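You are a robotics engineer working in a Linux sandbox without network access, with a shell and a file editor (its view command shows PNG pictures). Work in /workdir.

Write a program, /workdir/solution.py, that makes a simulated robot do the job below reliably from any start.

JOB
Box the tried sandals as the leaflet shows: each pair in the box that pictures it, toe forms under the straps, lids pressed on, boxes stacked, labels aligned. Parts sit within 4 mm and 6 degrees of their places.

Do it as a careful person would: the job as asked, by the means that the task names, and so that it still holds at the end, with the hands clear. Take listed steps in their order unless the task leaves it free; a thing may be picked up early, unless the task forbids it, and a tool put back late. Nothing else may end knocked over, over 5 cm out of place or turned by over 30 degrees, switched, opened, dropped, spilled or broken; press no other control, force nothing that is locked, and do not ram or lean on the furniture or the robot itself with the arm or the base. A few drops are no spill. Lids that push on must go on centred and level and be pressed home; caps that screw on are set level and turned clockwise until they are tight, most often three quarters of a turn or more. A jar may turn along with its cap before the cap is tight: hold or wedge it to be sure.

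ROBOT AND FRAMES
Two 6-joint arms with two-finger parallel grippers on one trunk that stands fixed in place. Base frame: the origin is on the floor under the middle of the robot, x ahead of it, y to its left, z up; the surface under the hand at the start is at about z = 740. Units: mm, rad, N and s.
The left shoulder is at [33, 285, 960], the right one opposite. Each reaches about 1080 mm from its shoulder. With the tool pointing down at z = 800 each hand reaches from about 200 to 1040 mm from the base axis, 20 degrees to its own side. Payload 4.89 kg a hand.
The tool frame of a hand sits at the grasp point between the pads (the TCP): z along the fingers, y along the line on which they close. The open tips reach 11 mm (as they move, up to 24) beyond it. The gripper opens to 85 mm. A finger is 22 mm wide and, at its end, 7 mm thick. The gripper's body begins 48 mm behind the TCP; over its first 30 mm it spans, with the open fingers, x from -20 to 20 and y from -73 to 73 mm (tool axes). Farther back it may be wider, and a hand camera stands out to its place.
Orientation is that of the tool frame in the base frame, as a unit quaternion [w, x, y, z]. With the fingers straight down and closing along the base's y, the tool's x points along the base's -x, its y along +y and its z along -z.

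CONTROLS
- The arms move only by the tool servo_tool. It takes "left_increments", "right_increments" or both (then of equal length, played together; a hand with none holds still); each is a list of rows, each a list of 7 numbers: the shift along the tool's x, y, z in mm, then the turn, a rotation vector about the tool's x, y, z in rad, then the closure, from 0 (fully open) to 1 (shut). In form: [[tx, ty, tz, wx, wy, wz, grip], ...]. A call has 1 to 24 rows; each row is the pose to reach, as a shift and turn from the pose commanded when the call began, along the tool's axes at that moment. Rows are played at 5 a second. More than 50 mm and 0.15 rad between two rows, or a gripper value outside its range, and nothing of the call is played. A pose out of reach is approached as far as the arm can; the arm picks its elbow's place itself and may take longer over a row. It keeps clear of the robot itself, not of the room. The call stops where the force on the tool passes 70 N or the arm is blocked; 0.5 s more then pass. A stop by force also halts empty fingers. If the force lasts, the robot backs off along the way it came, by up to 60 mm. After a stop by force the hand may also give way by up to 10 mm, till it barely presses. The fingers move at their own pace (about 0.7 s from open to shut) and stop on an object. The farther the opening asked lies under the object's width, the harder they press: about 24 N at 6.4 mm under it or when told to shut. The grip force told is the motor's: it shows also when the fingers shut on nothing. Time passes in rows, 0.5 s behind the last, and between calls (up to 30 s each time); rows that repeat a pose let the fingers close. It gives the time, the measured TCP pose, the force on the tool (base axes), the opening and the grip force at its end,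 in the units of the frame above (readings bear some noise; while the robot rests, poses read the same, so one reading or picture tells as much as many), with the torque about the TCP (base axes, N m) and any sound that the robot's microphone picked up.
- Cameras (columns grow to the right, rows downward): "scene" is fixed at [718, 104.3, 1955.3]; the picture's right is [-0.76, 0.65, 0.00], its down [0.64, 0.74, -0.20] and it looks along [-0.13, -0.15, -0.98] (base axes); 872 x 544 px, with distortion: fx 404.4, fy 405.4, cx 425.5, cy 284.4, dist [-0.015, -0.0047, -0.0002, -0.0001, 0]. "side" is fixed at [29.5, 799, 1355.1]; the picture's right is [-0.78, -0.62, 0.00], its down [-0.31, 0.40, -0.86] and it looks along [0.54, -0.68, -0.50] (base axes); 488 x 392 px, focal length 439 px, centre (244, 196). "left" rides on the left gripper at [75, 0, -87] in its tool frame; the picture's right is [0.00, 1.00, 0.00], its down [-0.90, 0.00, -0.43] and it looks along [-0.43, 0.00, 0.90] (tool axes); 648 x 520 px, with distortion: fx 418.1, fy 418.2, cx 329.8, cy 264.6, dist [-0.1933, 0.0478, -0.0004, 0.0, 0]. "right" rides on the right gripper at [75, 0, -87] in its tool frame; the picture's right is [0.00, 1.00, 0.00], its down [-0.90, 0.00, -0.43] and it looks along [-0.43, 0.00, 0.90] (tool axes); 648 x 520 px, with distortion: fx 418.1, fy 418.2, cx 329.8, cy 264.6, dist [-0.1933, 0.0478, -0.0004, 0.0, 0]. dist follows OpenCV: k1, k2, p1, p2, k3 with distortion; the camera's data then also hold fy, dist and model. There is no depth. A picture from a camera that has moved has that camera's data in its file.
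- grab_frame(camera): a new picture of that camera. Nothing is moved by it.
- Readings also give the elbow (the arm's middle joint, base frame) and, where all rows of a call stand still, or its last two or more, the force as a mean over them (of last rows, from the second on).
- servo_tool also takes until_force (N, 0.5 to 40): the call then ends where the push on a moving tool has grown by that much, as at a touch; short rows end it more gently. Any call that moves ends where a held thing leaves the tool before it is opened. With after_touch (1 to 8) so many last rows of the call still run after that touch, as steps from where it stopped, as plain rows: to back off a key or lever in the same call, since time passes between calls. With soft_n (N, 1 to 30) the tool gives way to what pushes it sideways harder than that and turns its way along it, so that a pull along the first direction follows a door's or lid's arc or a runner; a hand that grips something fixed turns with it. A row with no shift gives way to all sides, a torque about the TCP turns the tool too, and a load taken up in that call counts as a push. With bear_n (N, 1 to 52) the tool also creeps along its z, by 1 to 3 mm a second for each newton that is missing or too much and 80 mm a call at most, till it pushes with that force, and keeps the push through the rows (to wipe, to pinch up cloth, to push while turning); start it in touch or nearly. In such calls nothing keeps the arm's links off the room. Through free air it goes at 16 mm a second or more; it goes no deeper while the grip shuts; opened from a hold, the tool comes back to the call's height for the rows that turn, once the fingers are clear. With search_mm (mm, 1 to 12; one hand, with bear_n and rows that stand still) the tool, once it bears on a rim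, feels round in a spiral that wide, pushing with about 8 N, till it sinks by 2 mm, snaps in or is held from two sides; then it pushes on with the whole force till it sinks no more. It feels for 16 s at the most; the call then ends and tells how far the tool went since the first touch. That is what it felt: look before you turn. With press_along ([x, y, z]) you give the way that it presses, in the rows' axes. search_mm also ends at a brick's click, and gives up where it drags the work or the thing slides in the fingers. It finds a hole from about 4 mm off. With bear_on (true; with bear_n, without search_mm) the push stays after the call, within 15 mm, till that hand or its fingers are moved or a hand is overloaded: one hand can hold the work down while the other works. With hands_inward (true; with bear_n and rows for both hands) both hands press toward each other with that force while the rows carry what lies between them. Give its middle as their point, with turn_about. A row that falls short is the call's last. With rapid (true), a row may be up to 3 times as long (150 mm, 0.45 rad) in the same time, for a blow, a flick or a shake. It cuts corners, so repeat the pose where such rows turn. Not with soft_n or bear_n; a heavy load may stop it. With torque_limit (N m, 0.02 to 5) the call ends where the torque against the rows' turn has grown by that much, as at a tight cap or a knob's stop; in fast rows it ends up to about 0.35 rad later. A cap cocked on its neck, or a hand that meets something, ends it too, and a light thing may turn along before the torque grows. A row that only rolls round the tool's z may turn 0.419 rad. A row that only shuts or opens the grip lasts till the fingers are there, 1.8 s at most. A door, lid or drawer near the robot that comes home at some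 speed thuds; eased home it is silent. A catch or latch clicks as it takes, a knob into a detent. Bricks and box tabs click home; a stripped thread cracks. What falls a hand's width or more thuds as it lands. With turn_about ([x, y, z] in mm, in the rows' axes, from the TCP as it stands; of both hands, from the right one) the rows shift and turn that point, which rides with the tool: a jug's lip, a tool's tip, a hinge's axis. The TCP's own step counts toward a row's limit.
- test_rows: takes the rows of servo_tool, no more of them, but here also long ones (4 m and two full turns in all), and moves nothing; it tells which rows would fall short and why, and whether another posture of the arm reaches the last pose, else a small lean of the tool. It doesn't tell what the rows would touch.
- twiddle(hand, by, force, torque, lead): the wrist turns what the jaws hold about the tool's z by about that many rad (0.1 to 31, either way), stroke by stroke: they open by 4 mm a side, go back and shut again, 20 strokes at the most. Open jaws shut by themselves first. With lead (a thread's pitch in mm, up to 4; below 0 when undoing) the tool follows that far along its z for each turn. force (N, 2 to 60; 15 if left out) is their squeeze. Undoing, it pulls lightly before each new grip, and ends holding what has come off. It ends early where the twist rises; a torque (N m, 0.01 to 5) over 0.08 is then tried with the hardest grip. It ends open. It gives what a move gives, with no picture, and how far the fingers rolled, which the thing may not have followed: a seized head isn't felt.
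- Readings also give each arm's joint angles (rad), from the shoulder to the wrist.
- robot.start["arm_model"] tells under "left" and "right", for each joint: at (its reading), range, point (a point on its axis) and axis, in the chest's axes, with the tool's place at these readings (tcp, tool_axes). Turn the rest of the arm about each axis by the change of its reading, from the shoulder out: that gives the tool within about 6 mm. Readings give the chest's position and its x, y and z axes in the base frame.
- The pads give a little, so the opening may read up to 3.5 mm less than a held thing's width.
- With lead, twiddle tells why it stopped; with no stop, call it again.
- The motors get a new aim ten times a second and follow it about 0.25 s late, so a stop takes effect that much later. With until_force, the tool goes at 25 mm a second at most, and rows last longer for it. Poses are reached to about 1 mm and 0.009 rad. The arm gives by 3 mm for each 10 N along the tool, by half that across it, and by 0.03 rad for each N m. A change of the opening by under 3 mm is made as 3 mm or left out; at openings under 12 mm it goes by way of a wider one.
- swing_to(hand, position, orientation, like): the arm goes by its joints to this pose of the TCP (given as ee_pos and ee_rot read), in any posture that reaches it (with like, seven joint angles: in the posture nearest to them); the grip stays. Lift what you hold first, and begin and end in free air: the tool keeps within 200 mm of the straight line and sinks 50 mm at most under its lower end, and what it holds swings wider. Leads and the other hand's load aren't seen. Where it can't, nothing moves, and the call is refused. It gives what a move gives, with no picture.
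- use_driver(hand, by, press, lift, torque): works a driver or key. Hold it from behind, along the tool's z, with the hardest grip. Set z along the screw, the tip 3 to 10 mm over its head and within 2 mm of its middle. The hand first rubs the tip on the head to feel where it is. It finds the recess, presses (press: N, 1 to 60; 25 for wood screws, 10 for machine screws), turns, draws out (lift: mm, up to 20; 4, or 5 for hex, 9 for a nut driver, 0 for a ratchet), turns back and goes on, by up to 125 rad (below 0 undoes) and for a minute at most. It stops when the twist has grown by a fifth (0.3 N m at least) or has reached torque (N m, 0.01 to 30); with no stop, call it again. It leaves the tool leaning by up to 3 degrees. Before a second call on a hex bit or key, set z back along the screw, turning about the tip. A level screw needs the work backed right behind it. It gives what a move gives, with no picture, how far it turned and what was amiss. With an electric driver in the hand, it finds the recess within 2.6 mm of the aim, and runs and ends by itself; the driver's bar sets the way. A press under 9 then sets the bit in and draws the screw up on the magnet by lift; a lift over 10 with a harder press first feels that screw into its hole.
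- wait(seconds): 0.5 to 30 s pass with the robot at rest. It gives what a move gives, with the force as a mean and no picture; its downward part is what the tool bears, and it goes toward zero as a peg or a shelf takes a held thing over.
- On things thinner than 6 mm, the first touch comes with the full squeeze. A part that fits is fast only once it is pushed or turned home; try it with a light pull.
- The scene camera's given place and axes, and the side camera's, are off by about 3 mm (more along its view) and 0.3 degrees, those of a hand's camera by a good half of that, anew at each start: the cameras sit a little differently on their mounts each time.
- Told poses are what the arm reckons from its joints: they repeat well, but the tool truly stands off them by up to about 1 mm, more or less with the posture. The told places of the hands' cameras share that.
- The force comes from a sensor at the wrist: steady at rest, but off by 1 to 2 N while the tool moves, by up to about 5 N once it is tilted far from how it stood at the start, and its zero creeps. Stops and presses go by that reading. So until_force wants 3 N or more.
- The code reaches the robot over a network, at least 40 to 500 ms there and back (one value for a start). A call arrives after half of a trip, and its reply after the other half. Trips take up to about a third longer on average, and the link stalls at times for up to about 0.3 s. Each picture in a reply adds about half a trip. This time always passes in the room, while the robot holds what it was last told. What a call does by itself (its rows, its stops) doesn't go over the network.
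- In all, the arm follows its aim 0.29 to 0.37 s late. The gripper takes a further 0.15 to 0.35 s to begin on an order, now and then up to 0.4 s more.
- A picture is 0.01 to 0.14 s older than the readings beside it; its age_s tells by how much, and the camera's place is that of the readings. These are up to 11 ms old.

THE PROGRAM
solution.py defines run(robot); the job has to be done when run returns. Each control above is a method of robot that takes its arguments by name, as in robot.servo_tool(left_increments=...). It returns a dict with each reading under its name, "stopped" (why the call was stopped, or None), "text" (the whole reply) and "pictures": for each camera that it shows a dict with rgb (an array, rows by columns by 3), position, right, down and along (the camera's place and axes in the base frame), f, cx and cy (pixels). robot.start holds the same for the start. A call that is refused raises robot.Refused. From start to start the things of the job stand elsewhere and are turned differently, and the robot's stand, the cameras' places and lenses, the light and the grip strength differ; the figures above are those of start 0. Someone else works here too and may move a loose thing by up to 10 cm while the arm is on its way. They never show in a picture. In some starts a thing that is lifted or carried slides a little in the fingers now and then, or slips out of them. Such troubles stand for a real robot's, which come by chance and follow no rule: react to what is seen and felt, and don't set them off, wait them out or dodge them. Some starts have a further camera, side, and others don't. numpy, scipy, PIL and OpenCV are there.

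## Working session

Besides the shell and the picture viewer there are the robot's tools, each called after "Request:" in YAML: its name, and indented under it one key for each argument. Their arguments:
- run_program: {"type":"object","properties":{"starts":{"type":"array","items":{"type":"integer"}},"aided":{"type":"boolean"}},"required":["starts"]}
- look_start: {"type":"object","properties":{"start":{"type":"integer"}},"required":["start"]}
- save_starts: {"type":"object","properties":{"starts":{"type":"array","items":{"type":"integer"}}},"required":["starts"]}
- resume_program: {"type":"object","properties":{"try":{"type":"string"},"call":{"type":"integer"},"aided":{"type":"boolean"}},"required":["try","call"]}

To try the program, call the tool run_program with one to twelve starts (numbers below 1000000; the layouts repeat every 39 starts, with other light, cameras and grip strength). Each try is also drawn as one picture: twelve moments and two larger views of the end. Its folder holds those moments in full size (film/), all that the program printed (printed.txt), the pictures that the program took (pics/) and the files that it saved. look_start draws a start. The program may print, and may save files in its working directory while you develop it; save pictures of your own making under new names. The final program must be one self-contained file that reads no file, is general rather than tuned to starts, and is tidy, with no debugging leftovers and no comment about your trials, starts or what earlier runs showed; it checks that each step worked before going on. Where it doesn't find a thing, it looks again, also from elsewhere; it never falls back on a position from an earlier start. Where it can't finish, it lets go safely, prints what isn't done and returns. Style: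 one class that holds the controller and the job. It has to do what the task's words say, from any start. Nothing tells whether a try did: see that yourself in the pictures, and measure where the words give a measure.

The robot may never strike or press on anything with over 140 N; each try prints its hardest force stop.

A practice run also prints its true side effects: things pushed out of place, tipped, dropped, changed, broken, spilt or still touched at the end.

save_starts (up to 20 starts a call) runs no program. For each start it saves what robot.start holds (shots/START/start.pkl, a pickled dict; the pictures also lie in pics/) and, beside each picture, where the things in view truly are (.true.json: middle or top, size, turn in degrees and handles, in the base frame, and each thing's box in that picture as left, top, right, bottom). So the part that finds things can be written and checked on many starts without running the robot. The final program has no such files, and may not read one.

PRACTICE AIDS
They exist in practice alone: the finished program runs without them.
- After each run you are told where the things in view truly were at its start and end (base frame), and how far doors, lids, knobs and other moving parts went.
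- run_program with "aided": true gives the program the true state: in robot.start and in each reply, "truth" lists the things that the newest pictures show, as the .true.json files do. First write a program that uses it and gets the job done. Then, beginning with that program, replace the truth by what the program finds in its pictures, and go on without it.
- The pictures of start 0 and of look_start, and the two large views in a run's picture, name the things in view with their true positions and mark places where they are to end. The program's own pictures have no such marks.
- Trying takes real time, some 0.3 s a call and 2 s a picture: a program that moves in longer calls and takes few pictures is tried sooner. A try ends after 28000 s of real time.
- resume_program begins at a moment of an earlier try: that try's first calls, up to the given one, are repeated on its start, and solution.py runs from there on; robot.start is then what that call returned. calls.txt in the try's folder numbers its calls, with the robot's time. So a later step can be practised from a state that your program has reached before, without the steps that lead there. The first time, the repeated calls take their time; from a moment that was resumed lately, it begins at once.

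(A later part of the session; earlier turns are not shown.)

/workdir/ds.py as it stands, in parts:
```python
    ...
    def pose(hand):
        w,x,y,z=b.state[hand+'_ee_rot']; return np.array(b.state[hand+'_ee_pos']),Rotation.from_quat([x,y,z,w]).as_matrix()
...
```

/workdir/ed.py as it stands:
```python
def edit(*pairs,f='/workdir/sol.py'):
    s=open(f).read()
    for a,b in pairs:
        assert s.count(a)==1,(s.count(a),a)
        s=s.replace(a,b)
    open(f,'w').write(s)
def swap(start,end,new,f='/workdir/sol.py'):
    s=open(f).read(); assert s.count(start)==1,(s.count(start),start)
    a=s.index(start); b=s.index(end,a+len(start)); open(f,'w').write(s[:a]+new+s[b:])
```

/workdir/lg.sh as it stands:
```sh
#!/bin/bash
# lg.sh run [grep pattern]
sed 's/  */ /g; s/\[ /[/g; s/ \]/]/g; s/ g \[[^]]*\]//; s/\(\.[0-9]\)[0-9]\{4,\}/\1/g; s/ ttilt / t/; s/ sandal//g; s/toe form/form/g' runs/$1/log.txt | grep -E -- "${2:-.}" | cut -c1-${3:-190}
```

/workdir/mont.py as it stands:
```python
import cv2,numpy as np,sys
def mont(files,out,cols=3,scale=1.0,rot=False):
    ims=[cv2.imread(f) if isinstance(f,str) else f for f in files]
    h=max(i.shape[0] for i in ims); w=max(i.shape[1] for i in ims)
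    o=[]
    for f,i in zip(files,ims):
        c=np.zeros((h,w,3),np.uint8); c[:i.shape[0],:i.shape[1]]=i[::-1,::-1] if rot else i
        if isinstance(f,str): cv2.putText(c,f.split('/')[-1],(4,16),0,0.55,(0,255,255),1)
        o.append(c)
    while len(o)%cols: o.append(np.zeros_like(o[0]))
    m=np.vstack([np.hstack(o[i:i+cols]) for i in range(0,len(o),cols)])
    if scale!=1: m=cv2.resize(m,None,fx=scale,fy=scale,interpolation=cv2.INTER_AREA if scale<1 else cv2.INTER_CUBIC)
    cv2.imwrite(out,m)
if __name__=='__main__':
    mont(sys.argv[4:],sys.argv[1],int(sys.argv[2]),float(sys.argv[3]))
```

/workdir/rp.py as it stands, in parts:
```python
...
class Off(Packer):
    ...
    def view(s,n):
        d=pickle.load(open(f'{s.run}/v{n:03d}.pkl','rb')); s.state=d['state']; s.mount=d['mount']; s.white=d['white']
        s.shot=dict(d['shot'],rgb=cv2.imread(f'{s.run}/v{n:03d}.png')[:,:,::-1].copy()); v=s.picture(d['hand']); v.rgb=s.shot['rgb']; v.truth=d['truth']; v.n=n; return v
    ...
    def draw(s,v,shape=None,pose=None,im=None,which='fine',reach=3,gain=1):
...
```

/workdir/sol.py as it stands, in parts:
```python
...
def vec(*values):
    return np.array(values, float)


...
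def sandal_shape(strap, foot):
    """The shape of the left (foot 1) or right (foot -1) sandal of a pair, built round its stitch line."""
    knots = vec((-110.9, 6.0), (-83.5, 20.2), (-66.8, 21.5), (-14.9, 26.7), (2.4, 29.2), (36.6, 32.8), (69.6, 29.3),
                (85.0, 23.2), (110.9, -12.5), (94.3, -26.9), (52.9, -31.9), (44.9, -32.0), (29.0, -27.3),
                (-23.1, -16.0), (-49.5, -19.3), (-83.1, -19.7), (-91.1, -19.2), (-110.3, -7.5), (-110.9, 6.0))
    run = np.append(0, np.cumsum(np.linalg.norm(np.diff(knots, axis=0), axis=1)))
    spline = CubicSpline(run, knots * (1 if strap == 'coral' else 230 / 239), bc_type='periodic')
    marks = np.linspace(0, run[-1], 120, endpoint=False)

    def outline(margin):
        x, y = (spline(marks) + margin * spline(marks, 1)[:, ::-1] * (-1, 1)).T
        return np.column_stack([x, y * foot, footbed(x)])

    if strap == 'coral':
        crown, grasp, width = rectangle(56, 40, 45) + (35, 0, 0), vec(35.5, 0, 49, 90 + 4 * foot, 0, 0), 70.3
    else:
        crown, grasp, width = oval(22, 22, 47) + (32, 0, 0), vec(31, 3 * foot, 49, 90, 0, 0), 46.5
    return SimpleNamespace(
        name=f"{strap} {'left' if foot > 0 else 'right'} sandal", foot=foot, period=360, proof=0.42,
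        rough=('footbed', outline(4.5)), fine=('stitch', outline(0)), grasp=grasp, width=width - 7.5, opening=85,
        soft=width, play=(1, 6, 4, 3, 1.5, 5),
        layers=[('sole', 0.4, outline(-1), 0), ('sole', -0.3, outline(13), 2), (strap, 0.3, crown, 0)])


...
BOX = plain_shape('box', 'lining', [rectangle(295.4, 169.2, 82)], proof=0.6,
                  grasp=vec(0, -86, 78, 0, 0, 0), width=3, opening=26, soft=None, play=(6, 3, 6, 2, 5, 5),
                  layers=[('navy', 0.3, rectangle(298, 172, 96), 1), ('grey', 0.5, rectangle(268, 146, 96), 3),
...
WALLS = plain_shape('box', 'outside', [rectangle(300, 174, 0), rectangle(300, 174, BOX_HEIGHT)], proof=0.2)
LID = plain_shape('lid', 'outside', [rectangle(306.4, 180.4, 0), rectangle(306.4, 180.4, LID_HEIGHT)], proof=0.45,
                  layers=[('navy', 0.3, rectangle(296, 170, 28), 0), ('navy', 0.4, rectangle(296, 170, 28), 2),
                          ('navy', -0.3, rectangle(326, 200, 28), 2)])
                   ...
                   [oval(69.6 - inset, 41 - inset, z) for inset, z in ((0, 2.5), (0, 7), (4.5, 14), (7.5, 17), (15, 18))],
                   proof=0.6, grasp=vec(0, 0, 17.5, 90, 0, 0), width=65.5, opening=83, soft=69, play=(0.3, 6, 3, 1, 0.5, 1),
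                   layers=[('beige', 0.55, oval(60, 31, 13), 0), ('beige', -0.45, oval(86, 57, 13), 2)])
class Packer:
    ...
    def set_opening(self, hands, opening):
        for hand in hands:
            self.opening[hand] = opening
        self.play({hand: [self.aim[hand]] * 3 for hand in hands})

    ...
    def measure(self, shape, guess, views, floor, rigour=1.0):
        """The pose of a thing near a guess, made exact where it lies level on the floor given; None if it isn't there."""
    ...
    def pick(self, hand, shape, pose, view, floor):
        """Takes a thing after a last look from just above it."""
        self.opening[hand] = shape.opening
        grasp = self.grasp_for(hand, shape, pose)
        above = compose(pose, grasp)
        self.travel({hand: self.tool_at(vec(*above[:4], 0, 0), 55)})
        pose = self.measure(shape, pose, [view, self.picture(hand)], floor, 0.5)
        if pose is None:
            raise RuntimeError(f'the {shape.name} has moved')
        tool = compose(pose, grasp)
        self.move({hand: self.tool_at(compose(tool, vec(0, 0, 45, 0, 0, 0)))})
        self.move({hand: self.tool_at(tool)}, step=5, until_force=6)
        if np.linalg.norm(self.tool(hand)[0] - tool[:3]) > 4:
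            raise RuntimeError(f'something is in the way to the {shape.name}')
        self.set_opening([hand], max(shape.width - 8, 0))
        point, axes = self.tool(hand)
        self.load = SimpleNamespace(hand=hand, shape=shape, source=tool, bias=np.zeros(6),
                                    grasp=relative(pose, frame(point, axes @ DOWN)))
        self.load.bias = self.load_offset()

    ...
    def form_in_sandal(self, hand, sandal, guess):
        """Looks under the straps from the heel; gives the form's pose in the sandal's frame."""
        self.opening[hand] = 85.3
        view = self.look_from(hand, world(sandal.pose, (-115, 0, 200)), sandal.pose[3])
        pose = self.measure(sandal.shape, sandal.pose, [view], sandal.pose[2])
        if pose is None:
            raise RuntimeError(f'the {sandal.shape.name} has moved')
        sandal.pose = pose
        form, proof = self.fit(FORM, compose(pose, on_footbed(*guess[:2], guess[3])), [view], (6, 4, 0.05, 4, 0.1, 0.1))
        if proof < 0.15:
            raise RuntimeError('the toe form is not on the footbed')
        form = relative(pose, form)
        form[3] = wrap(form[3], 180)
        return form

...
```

View /workdir/tmp/m.png

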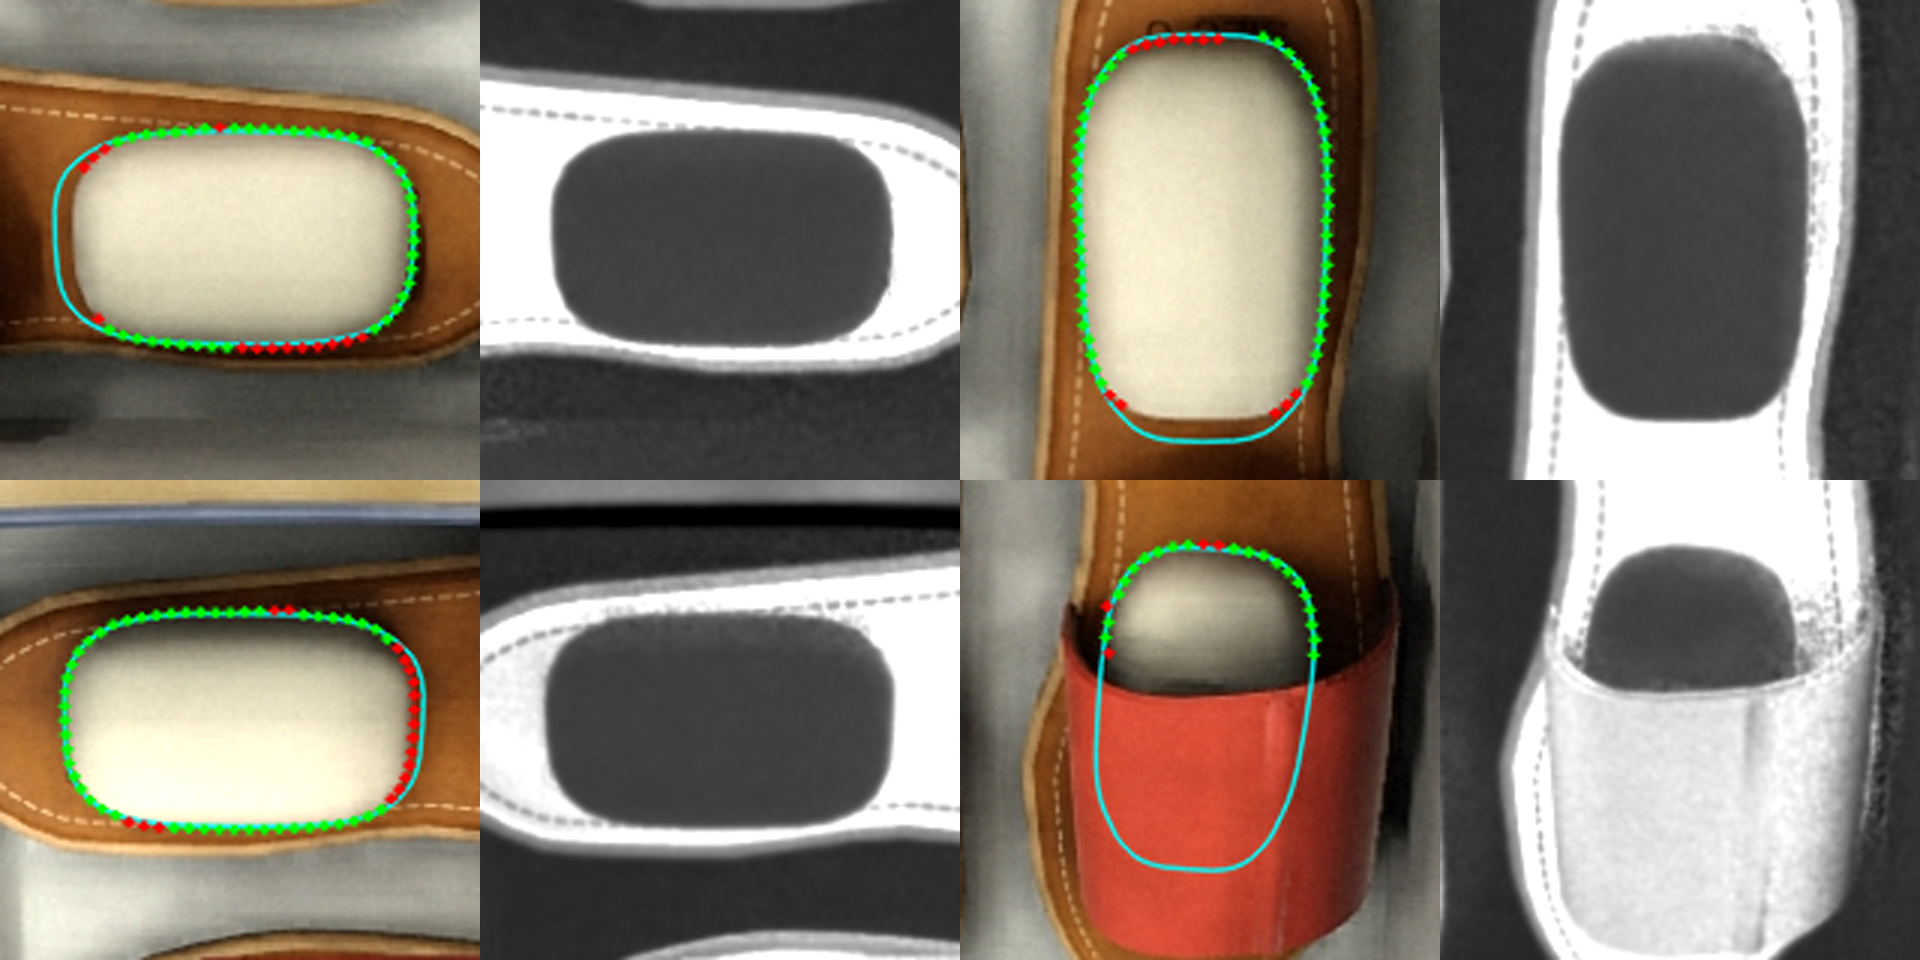

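```bash
cd /workdir
cat > tmp/x.py <<'E'
from ed import *
edit(("width=width - 7.5, opening=85,","width=width - 7.5, squeeze=width - 15.5, opening=85,"),
("width=3, opening=26,","width=3, squeeze=0, opening=26,"),
("width=65.5, opening=83, soft=69,","width=68.3, squeeze=65, opening=83, soft=69,"),
("self.set_opening([hand], max(shape.width - 8, 0))","self.set_opening([hand], shape.squeeze)"),
("pose = self.measure(sandal.shape, sandal.pose, [view], sandal.pose[2])\n        if pose is None:","pose = self.measure(sandal.shape, sandal.pose, [view], sandal.pose[2], 0.6)\n        if pose is None:"),
)
E
python - < tmp/x.py; cat sol.py wrap.py > solution.py; grep -n "fit coral right \[59" runs/024_start7/log.txt
```

```text
(no output)
```

Request:
run_program:
  starts: [7]
  aided: true

```text
start 7: the program ran to its end; ended at 752 s after 298 calls; force stops 0; side effects: none; picture: runs/027_start7/film.png
truly, at the start (base frame, mm): coral slide sandal middle [493.0, -461.0, 773.0], turned -10.0 degrees; toe form middle [735.0, 385.0, 758.0], turned -174.0 degrees; coral slide sandal middle [537.0, 270.0, 775.0], turned 177.0 degrees; toe form middle [732.0, -458.0, 756.0], turned -56.0 degrees; lagoon sandal box middle [540.0, -113.0, 797.0], turned -90.0 degrees; teal cross-strap sandal middle [554.0, 427.0, 774.0], turned -4.0 degrees; toe form middle [842.0, 416.0, 758.0], turned -89.0 degrees; teal cross-strap sandal middle [537.0, -280.0, 774.0], turned 3.0 degrees; toe form middle [830.0, -452.0, 756.0], turned 6.0 degrees; navy box lid middle [812.0, 167.0, 763.0], turned 180.0 degrees; navy box lid middle [812.0, -177.0, 763.0], turned 180.0 degrees; coral sandal box middle [540.0, 103.0, 797.0], turned -90.0 degrees; returns board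 middle [640.0, -5.0, 744.0], turned -90.0 degrees; number one cube middle [680.0, -534.0, 754.0], turned -88.0 degrees; number nine cube middle [742.0, -534.0, 754.0], turned -89.0 degrees; number nine cube middle [680.0, -596.0, 754.0], turned -94.0 degrees
truly, at the end (base frame, mm): coral slide sandal middle [540.0, 146.0, 779.0], turned -1.0 degrees; toe form middle [566.0, 144.0, 774.0], turned 174.0 degrees; coral slide sandal middle [540.0, 60.0, 779.0], turned -179.0 degrees; toe form middle [732.0, -458.0, 756.0], turned -56.0 degrees; lagoon sandal box middle [540.0, -114.0, 797.0], turned -90.0 degrees; teal cross-strap sandal middle [554.0, 427.0, 774.0], turned -4.0 degrees; toe form middle [517.0, 60.0, 774.0], turned -180.0 degrees; teal cross-strap sandal middle [537.0, -280.0, 774.0], turned 3.0 degrees; toe form middle [830.0, -452.0, 756.0], turned 6.0 degrees; navy box lid middle [540.0, 102.0, 834.0], turned -90.0 degrees; navy box lid middle [540.0, -114.0, 833.0], turned -90.0 degrees; coral sandal box middle [539.0, 102.0, 797.0], turned -90.0 degrees
   EXC in take_lid c241 v81: the lid has moved
   EXC in find c298 v100: no box was found
 line 905, in f
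    try: r = inner(s, *a, **k)
             ~~~~~^^^^^^^^^^^^
  File "solution.py", line 506, in find
    raise LookupError(f'no {shape.name} was found')
LookupError: no box was found

calls 298 pictures 100 time 751 cpu 39
```

```bash
cd /workdir && ./lg.sh 027_start7 | awk '/insert_form/{f=1} f' | grep -E '< form_in|EXC|!|install|< pick' | head -40;  ./lg.sh 027_start7 . 210 | awk '/> close/{f=1} f' | head -120
```

```text
 > install c89 t209 (form, coral left, [-58. 1.6 15.4 0. 0. 0.], (7, 2.4, 4))
 < pick w 68.3 [-0.3 1. 0.6] grasp [0.3 0.2 17.5 90.1 0. -0.2]
 !stop 107 stopped in row 4 (left hand): the force on the tool changed by as much as was asked; the commanded pose now lies on the row's line, as far along as th ('l', [481.8, 148.7, 785.3],
 < install (left, [482.6 148.1 766.7 -0.8 -0. -0.])
 < form_in_sandal [-58. 1.9 15.3 -0.3 1.3 -0.]
 < form_in_sandal [-15.1 -0.5 13.8 -3.6 2.8 -0.2]
 < form_in_sandal [17.5 -0.7 12.8 -3.3 1.6 0.]
 < form_in_sandal [23.6 -0.6 12.6 -3.6 1.2 -0.]
 > install c134 t327 (form, coral right, [-58. -1.6 15.4 0. 0. 0.], (7, 2.4, 4))
 < pick w 68.3 [-0.3 0.7 1.3] grasp [-0.2 0.1 17.3 -90.2 -0.1 -0.2]
 !stop 151 stopped in row 4 (left hand): the force on the tool changed by as much as was asked; the commanded pose now lies on the row's line, as far along as th ('l', [598.1, 59.4, 784.7], 
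 < install (left, [598.7 59. 766.7 179.9 0. 0.])
 < form_in_sandal [-59.2 1.5 15.3 0.5 1.2 0.]
 < form_in_sandal [-21.7 -1.4 14.2 -1.2 2.8 -0.1]
 !short 167 left [566. 60.4 799.7] [568.1 60.1 802.7] [3.4 0.5 6.2]
 < form_in_sandal [11.4 -1.2 12.9 -2. 1.6 -0.]
 < form_in_sandal [21.4 1.1 12.7 -2.7 1.6 -0.]
 < form_in_sandal [27.8 0.8 12.5 -2.8 1.2 -0.]
 !short 221 right [712.6 101.4 844.4] [711.4 102. 841.] [0.2 0.8 -0.5]
 !short 230 right [825. -7.4 960.] [825. -8. 957.4] [0. 0.6 0.1]
 !short 238 right [535. -83.9 1028.] [534.6 -84. 1024.5] [0.3 0.5 0.2]
 EXC in take_lid c241 v81: the lid has moved
 !short 244 left [330. 560. 1080.] [328.4 558.1 1079.3] [-0.2 0.1 0.6]
 !short 272 right [713.2 -110.7 844.5] [712. -110.2 841.8] [0.3 0.4 -0.8]
 !stop 278 stopped in row 7 (right hand): the force on the tool changed by as much as was asked; the commanded pose now lies on the row's line, as far along as t ('r', [541.8, -112.3, 870.6]
 !short 280 right [541.3 -112.6 881.5] [539.3 -114. 874.6] [-0.1 0.2 -0.7]
 > install c282 t722 (box, lid, [0. 0. 28. 0. 0. 0.], (1.6, 1.6, 1), [540.4 -110.2 747. -0.3 0. 0.1])
 EXC in find c298 v100: no box was found
 _, lagoon.pose = self.install(BOX, SimpleNamespace(shape=LID, pose=lid), vec(0, 0, LID_HEIGHT, 0, 0, 0), (1.6, 1.6, 1), lagoon.pose)
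 File "solution.py", line 656, in install
 > close c182 t450 (box)
 > find c182 t450 (lid, None, [539.3 102.4 747.3 -0.3 -0. -0.])
 fit lid [61] -> [812.1 166.2 747.8 89.7 0.1 -0.2] q 0.96 ERR [0. -0.8 -1.2] -0.3 t0
 fit lid [61] -> [811.9 165.8 749. 89.7 0. 0.] q 0.75 ERR [-0.1 -1.2 -0.] -0.3 t0
 < find (left, [812.1 166.2 747.8 89.7 0.1 -0.2], v61)
 fit box [62] -> [539.2 102.4 747.3 -0.4 -0. -0.] q 0.99 ERR [0.2 -0.6 -1.7] -0.4 t0
 fit box [62] -> [539.2 102.4 747.3 -0.4 -0. -0.] q 0.98 ERR [0.2 -0.6 -1.7] -0.4 t0
 > take_lid c187 t464 ([812.1 166.2 747.8 89.7 0.1 -0.2], v61)
 fit lid [63] -> [810.6 165.2 747.8 89.8 0.1 -0.2] q 0.89 ERR [-1.4 -1.7 -1.2] -0.2 t0
 fit lid [64] -> [814.6 167.8 747.8 89.5 0.1 -0.2] q 0.85 ERR [2.6 0.8 -1.2] -0.5 t0
 bear [812.8 166.4 747.4 89.7 0.2 0.] ('l', [813.7, 329.9, 773.8], [1.2, 13.8, -0.3]) ('r', [811.8, 3.0, 775.0], [-1.4, -11.6, 0.9])
 > fit_lid c192 t478 (box)
 bear [812.6 166.3 792.5 89.6 0.1 0.] ('l', [813.8, 329.9, 819.1], [0.6, 11.6, -0.6]) ('r', [811.5, 2.8, 819.8], [-1.3, -10.5, -0.5])
 bear [812.3 83.1 863. 89.6 0.1 0.] ('l', [813.3, 246.8, 889.7], [0.4, 10.1, -0.5]) ('r', [811.3, -80.6, 890.3], [-0.5, -8.7, -0.8])
 bear [711.1 89.8 863.3 89.6 -0.1 0.] ('l', [712.3, 253.4, 890.7], [0.6, 12.9, -0.4]) ('r', [710.0, -73.9, 889.9], [0.0, -11.8, -0.5])
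 bear [610. 96.1 862.9 89.6 -0. 0.] ('l', [611.1, 259.9, 889.9], [0.5, 13.3, -0.2]) ('r', [608.8, -67.7, 889.9], [-0.1, -12.0, -0.5])
 bear [508.9 102.4 863.3 89.6 -0.1 0.] ('l', [510.1, 266.4, 890.7], [0.8, 13.1, -0.7]) ('r', [507.6, -61.5, 889.9], [0.4, -11.7, -0.1])
 bear [509.9 102.1 863.2 104.6 0.1 0.] ('l', [468.6, 260.7, 890.0], [-2.3, 12.4, -0.2]) ('r', [551.3, -56.5, 890.4], [2.3, -11.1, -0.1])
 bear [511.1 102.9 863. 119.7 -0. 0.] ('l', [429.8, 245.6, 890.0], [-5.0, 11.3, 0.0]) ('r', [592.5, -39.7, 890.0], [5.5, -10.4, -0.1])
 bear [510.8 102.4 863.5 134.8 -0.1 0.] ('l', [394.9, 218.9, 890.7], [-8.2, 9.6, -0.6]) ('r', [626.6, -14.2, 890.3], [8.3, -9.0, -0.7])
 bear [511.1 103.2 864.2 149.5 0.2 0.] ('l', [369.5, 186.6, 890.8], [-10.7, 7.1, -0.8]) ('r', [652.6, 19.8, 891.7], [10.3, -6.5, -0.9])
 bear [510.4 104.1 863.4 164.5 0.4 0.] ('l', [352.1, 147.9, 889.2], [-11.8, 4.6, 0.0]) ('r', [668.8, 60.3, 891.6], [12.5, -4.0, -0.6])
 bear [509.4 103.3 863.5 179.6 0.3 0.] ('l', [345.0, 104.5, 889.7], [-11.6, 1.0, -0.1]) ('r', [673.8, 102.1, 891.2], [12.6, -0.4, -0.1])
 bear [539. 102.5 855. 179.5 0.1 0.] ('l', [374.5, 104.0, 881.6], [-12.6, 0.3, 0.0]) ('r', [703.5, 100.9, 882.4], [12.3, 0.2, -0.3])
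 fit lid [65, 66] -> [539.6 101.9 855.6 -179.4 -1. -0.5] q 0.22 ERR [-0.2 0.8 -1.4] 0.6 t0
 fit box [65, 66] -> [539.4 103.4 747.5 0.2 0. -0.] q 0.38 ERR [0.4 0.4 -1.5] 0.2 t0
 bear [538.9 103.2 855.3 179.5 0.3 0.] ('l', [374.3, 104.5, 881.3], [-11.8, 0.6, -0.1]) ('r', [703.5, 101.8, 883.3], [12.3, 0.1, -0.5])
 fit lid [67, 68] -> [539.6 102.9 856.1 -179.3 -0.8 -0.5] q 0.22 ERR [-0.2 0.8 -1.9] 0.7 t0
 fit box [67, 68] -> [539.4 102.9 747.6 -0.1 -0. 0.] q 0.33 ERR [0.4 -0.1 -1.4] -0.1 t0
 bear [538.7 103.7 855.1 178.6 0.1 0.] ('l', [374.1, 107.7, 881.8], [-10.3, 0.2, 0.0]) ('r', [703.3, 99.6, 882.5], [11.1, 0.8, -0.7])
 fit lid [69, 70] -> [539.4 103.2 855.9 179.6 -0.9 -0.5] q 0.22 ERR [0.6 1.1 -1.1] 0.6 t0
 fit box [69, 70] -> [539.6 103.1 747.6 0.3 0. -0.] q 0.35 ERR [0.6 0.1 -1.4] 0.3 t0
 bear [538.7 103.5 855.8 179.3 0.3 0.] ('l', [374.2, 105.6, 881.9], [-12.2, 0.9, 0.1]) ('r', [703.2, 101.4, 883.8], [12.9, 0.2, -0.9])
 fit lid [71, 72] -> [539.6 103.4 856.1 -179.6 -1. -0.3] q 0.23 ERR [-0.1 1.3 -0.9] 0.4 t1
 fit box [71, 72] -> [539.1 103.7 747.4 0.5 0. -0.] q 0.17 ERR [0.1 0.7 -1.6] 0.5 t0
 bear [538.4 104.1 855.8 179.2 0.5 0.] ('l', [374.0, 106.5, 881.5], [-12.4, 0.8, -0.2]) ('r', [702.8, 101.7, 884.1], [13.2, 0.2, -0.7])
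 fit lid [73, 74] -> [539.2 103.6 856.2 -179.8 -0.8 -0.3] q 0.22 ERR [0.4 0.6 -0.8] 0.2 t0
 fit box [73, 74] -> [539.6 103. 747.6 0.2 0. -0.] q 0.33 ERR [0.6 0. -1.4] 0.2 t0
 bear [538.6 103.4 855.7 179.2 0.5 0.] ('l', [374.1, 105.8, 881.2], [-12.6, 0.8, 0.1]) ('r', [703.1, 101.1, 884.1], [12.8, 0.4, -0.4])
 bear [538.8 103.4 816.3 179.3 0.3 0.] ('l', [374.3, 105.3, 842.4], [-11.5, 1.8, 3.5]) ('r', [703.3, 101.5, 844.3], [12.2, 1.8, 3.0])
 < fit_lid [539.2 102.4 817.3 179.6 0. 0.]
 > drop_lid c220 t540 ()
 !short 221 right [712.6 101.4 844.4] [711.4 102. 841.] [0.2 0.8 -0.5]
 > find c222 t543 (lid, [539.2 102.4 817.3 179.6 0. 0.], [539.2 102.4 747.3 -0.4 -0. -0.])
 fit lid [75] -> [539. 101.6 818.4 179.5 0.1 0.1] q 0.49 ERR [-1. -0.4 -1.6] -0.5 t0
 fit lid [75] -> [539.7 101.7 817.3 179.5 -0. 0.] q 0.44 ERR [-0.3 -0.3 -2.7] -0.5 t0
 fit lid [75] -> [539. 101.6 818.4 -0.5 -0.1 -0.1] q 0.49 ERR [-1. -0.4 -1.6] -0.5 t0
 fit lid [75] -> [539.7 101.7 817.3 -0.5 0. -0.] q 0.44 ERR [-0.3 -0.3 -2.7] -0.5 t0
 fit lid [76] -> [811. 166. 749. 90. 0. 0.] q 0.00 ERR [271. 20. -16.] 1.0 t0
 fit lid [76] -> [811. 166. 749. 90. 0. 0.] q 0.00 ERR [271. 20. -16.] 1.0 t0
 !short 230 right [825. -7.4 960.] [825. -8. 957.4] [0. 0.6 0.1]
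 fit lid [77] -> [811.8 -9.1 749.5 89.8 0.1 1.9] q 0.25 ERR [0.2 167.9 0.5] -0.2 t0
 fit lid [77] -> [812.3 -9.8 749. 89.8 -0. 0.] q 0.21 ERR [0.3 167.2 -0.] -0.2 t0
 fit lid [77] -> [811.6 -132. 748.1 89.8 -0.2 0.6] q 0.56 ERR [-0.2 45. -0.9] -0.2 t0
 fit lid [77] -> [811.7 -132. 749. 89.6 -0. 0.] q 0.52 ERR [-0.3 45. -0.] -0.4 t0
 < find (right, [811.7 -132. 749. 89.6 -0. 0.], v77)
 fit box [78] -> [539.2 102.4 747.3 -0.4 -0. -0.] q 0.00 ERR [0.2 0.4 -1.7] -0.4 t0
 fit box [78] -> [539.2 102.4 747.3 -0.4 0. 0.] q 0.00 ERR [0.2 0.4 -1.7] -0.4 t0
 > find c233 t578 (box, None, [539.2 102.4 747.3 -0.4 -0. -0.])
 fit box [79] -> [538.6 98. 750.6 5.7 2.8 1.5] q 0.00 ERR [2.1 -5.1 1.5] 5.7 t0
 !short 238 right [535. -83.9 1028.] [534.6 -84. 1024.5] [0.3 0.5 0.2]
 fit box [80] -> [540.2 -112.6 747.3 -0.3 0.2 0.1] q 0.98 ERR [0.4 0.3 -1.7] -0.3 t0
 fit box [80] -> [540. -112.7 749. -0.3 -0. -0.] q 0.76 ERR [-0. 0.3 -0.] -0.3 t0
 < find (right, [540.2 -112.6 747.3 -0.3 0.2 0.1], v80)
 > take_lid c239 t600 ([811.7 -132. 749. 89.6 -0. 0.], v77)
 fit lid [81] -> [809.8 -131.9 749. 88.4 -0. 0.] q 0.03 ERR [-2.2 45.1 -0.] -1.6 t0
 EXC in take_lid c241 v81: the lid has moved
 > recover c241 t606 ()
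 > find c243 t611 (lid, [811.7 -132. 749. 89.6 -0. 0.], [540.2 -112.6 747.3 -0.3 0.2 0.1])
 !short 244 left [330. 560. 1080.] [328.4 558.1 1079.3] [-0.2 0.1 0.6]
 fit lid [82] -> [812.4 -132. 747.8 89.7 -0. 0.8] q 0.33 ERR [0.6 45. -1.2] -0.3 t0
 fit lid [82] -> [812. -125.2 749. 90. -0. 0.] q 0.24 ERR [0. 51.8 -0.] 0.0 t0
 fit lid [82] -> [812.4 -176.1 746.7 89.7 -0.1 -0.1] q 0.85 ERR [0.3 0.9 -2.3] -0.3 t0
 fit lid [82] -> [812. -176.5 749. 90. -0. 0.] q 0.54 ERR [0. 0.5 -0.] -0.0 t0
 < find (right, [812.4 -176.1 746.7 89.7 -0.1 -0.1], v82)
 fit box [83] -> [540.3 -112.4 747.3 -0.3 0.1 0.1] q 0.97 ERR [0.4 0.6 -1.7] -0.3 t0
 fit box [83] -> [540.3 -112.4 747.3 -0.3 0. 0.] q 0.98 ERR [0.3 0.6 -1.7] -0.3 t0
 > take_lid c248 t626 ([812.4 -176.1 746.7 89.7 -0.1 -0.1], v82)
 fit lid [84] -> [811.2 -178.8 746.7 89.8 -0.1 -0.1] q 0.86 ERR [-0.9 -1.8 -2.3] -0.2 t0
 fit lid [85] -> [814. -174.7 746.7 89.6 -0.1 -0.1] q 0.88 ERR [2. 2.3 -2.3] -0.4 t0
 bear [813.4 -176.1 746.2 89.7 0.1 0.] ('l', [814.2, -12.5, 773.0], [0.2, 11.5, 2.2]) ('r', [812.6, -339.7, 773.4], [0.5, -11.2, -0.5])
 > fit_lid c253 t640 (box)
 bear [813.5 -176. 791. 89.7 0.1 0.] ('l', [814.2, -12.3, 817.6], [-0.6, 13.1, -0.3]) ('r', [812.7, -339.6, 818.4], [1.0, -12.4, -1.0])
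 bear [813.5 -88.2 863.6 89.6 0.2 0.] ('l', [814.5, 75.5, 890.0], [0.3, 11.0, 0.2]) ('r', [812.5, -251.8, 891.2], [0.5, -10.8, -1.2])
 bear [712. -96.4 863.3 89.6 0.2 0.] ('l', [713.1, 67.3, 889.8], [0.0, 12.1, 0.2]) ('r', [710.8, -260.1, 890.9], [0.8, -11.5, -1.2])
 bear [611.2 -104.4 863.1 89.6 0.1 0.] ('l', [612.4, 59.3, 889.7], [0.3, 11.8, -0.2]) ('r', [610.1, -268.1, 890.5], [0.9, -11.4, -0.8])
 bear [510.1 -112.8 863.5 89.7 0.2 0.] ('l', [511.0, 51.3, 890.0], [-0.1, 12.1, 0.4]) ('r', [509.2, -277.0, 891.1], [1.1, -11.4, -1.0])
 bear [510.9 -112.5 864.3 104.8 0.2 0.] ('l', [469.0, 46.4, 890.7], [-3.1, 12.2, 0.4]) ('r', [552.9, -271.3, 891.9], [3.7, -11.7, -1.2])
 bear [511.1 -112.8 864.1 119.8 0.1 0.] ('l', [429.4, 29.8, 890.7], [-6.3, 11.4, 0.6]) ('r', [592.8, -255.4, 891.5], [6.4, -10.9, -1.5])
 bear [511.9 -111.6 863.7 134.8 0.3 0.] ('l', [396.1, 5.1, 889.9], [-7.9, 9.2, 0.9]) ('r', [627.8, -228.3, 891.5], [8.8, -8.5, -1.2])
 bear [511.4 -110.9 863.9 149.9 0.3 0.] ('l', [369.1, -28.3, 889.9], [-10.0, 6.9, 0.7]) ('r', [653.6, -193.4, 891.9], [10.3, -5.9, -0.9])
 bear [511. -111.7 863.4 164.7 0.6 0.] ('l', [352.2, -68.3, 888.7], [-11.3, 4.4, 1.0]) ('r', [669.8, -155.0, 892.1], [12.1, -3.2, -1.3])
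 bear [510.6 -111.5 864. 179.6 0.4 0.] ('l', [346.2, -110.3, 889.9], [-13.4, 0.8, 0.7]) ('r', [675.1, -112.7, 892.1], [13.9, -0.1, -1.0])
 bear [540. -112.8 854.5 179.7 0.4 0.] ('l', [375.4, -111.9, 880.4], [-12.0, 1.2, 0.4]) ('r', [704.6, -113.6, 882.5], [11.9, 0.4, -1.2])
 fit lid [86, 87] -> [540.1 -113.6 855.2 -180. 0.2 0.3] q 0.11 ERR [-1. 0.5 -2.8] 0.0 t0
 fit box [86, 87] -> [539.3 -112. 747.4 0.2 0. -0.] q 0.38 ERR [-0.7 1. -1.6] 0.2 t0
 bear [539.3 -110.3 855. 179.9 0.3 0.] ('l', [374.7, -110.0, 881.1], [-11.1, 0.8, 1.3]) ('r', [703.9, -110.7, 883.0], [12.0, -1.0, -0.9])
 fit lid [88, 89] -> [539.3 -111.5 855.4 -179.7 0.3 0.4] q 0.12 ERR [-0.8 0.7 -2.6] 0.3 t0
 fit box [88, 89] -> [539.3 -111.9 747.4 0.3 0. -0.] q 0.40 ERR [-0.7 1.1 -1.6] 0.3 t0
 bear [539.4 -110.6 816.2 180. 0.4 0.] ('l', [374.8, -110.5, 842.1], [-9.4, -0.6, 2.9]) ('r', [703.9, -110.7, 844.4], [10.7, 0.6, 1.3])
 < fit_lid [540.3 -112.4 817.3 179.7 0. 0.]
 > drop_lid c271 t692 ()
 !short 272 right [713.2 -110.7 844.5] [712. -110.2 841.8] [0.3 0.4 -0.8]
 > find c273 t695 (lid, [540.3 -112.4 817.3 179.7 0. 0.], [540.3 -112.4 747.3 -0.3 0. 0.])
 fit lid [90] -> [541.3 -112.5 817.9 179.7 -0.3 -0.1] q 0.51 ERR [1.4 0.5 -2.1] -0.3 t0
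 fit lid [90] -> [541.3 -112.6 817.3 179.7 -0. -0.] q 0.51 ERR [1.3 0.4 -2.7] -0.3 t0
 < find (right, [541.3 -112.6 817.3 179.7 -0. -0.], v90)
 > press_lid c276 t704 (right, [541.3 -112.6 817.3 179.7 -0. -0.])
 !stop 278 stopped in row 7 (right hand): the force on the tool changed by as much as was asked; the commanded pose now lies on the row's line, as far along as t ('r', [541.8, -112.3, 870.6], [-0.2, 0.7, 0.4], 
 bear ('r', [542.7, -112.0, 869.7], [-10.3, -4.0, 51.1])
 !short 280 right [541.3 -112.6 881.5] [539.3 -114. 874.6] [-0.1 0.2 -0.7]
 > find c280 t718 (lid, [541.3 -112.6 817.3 179.7 -0. -0.], [540.3 -112.4 747.3 -0.3 0. 0.])
 fit lid [91] -> [540.8 -113.2 817.2 179.7 -0.3 0.] q 0.51 ERR [0.8 0.8 -1.8] -0.3 t0
 fit lid [91] -> [540.5 -113.1 817.3 179.7 -0. -0.] q 0.49 ERR [0.5 0.9 -1.7] -0.3 t0
 < find (right, [540.5 -113.1 817.3 179.7 -0. -0.], v91)
 < close [540.5 -113.1 817.3 179.7 -0. -0.]
 > install c282 t722 (box, lid, [0. 0. 28. 0. 0. 0.], (1.6, 1.6, 1), [540.4 -110.2 747. -0.3 0. 0.1])
 > find c282 t722 (box, [540.4 -110.2 747. -0.3 0. 0.1], [540.5 -113.1 845.3 -0.3 0. 0.], None)
 fit box [92] -> [540.2 -97.1 751.4 0.7 -0.5 -3.] q 0.01 ERR [-0.3 19.5 2.4] 0.7 t0
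 fit box [93] -> [534.9 -100.2 753.3 -0. 0. -3.1] q 0.01 ERR [-5.1 16.4 4.2] -0.0 t0
```

```bash
cd /workdir && cat > tmp/x.py <<'E'
from rp import *
o=Off('027_start7')
ims=[]
for n,g in ((75,[539,101.6,818.4,179.5,0,0]),(91,[540.8,-113.2,817.2,179.7,0,0]),(77,[811.6,-132,748.1,89.8,0,0])):
    v=o.view(n); ims.append(o.draw(v,LID,vec(*g),gain=1.6))
for n in (65,66):
    v=o.view(n); im=o.draw(v,LID,vec(539.6,101.9,855.6,-179.4,-1,-.5),gain=2); ims.append(o.draw(v,WALLS,vec(539.4,103.4,747.5,.2,0,0),im=im))
ims.append(o.draw(o.view(63),LID,vec(810.6,165.2,747.8,89.8,0,0),gain=1.6))
mont(ims,'tmp/m.png',3,1)
E
python - < tmp/x.py
```

```text
(no output)
```

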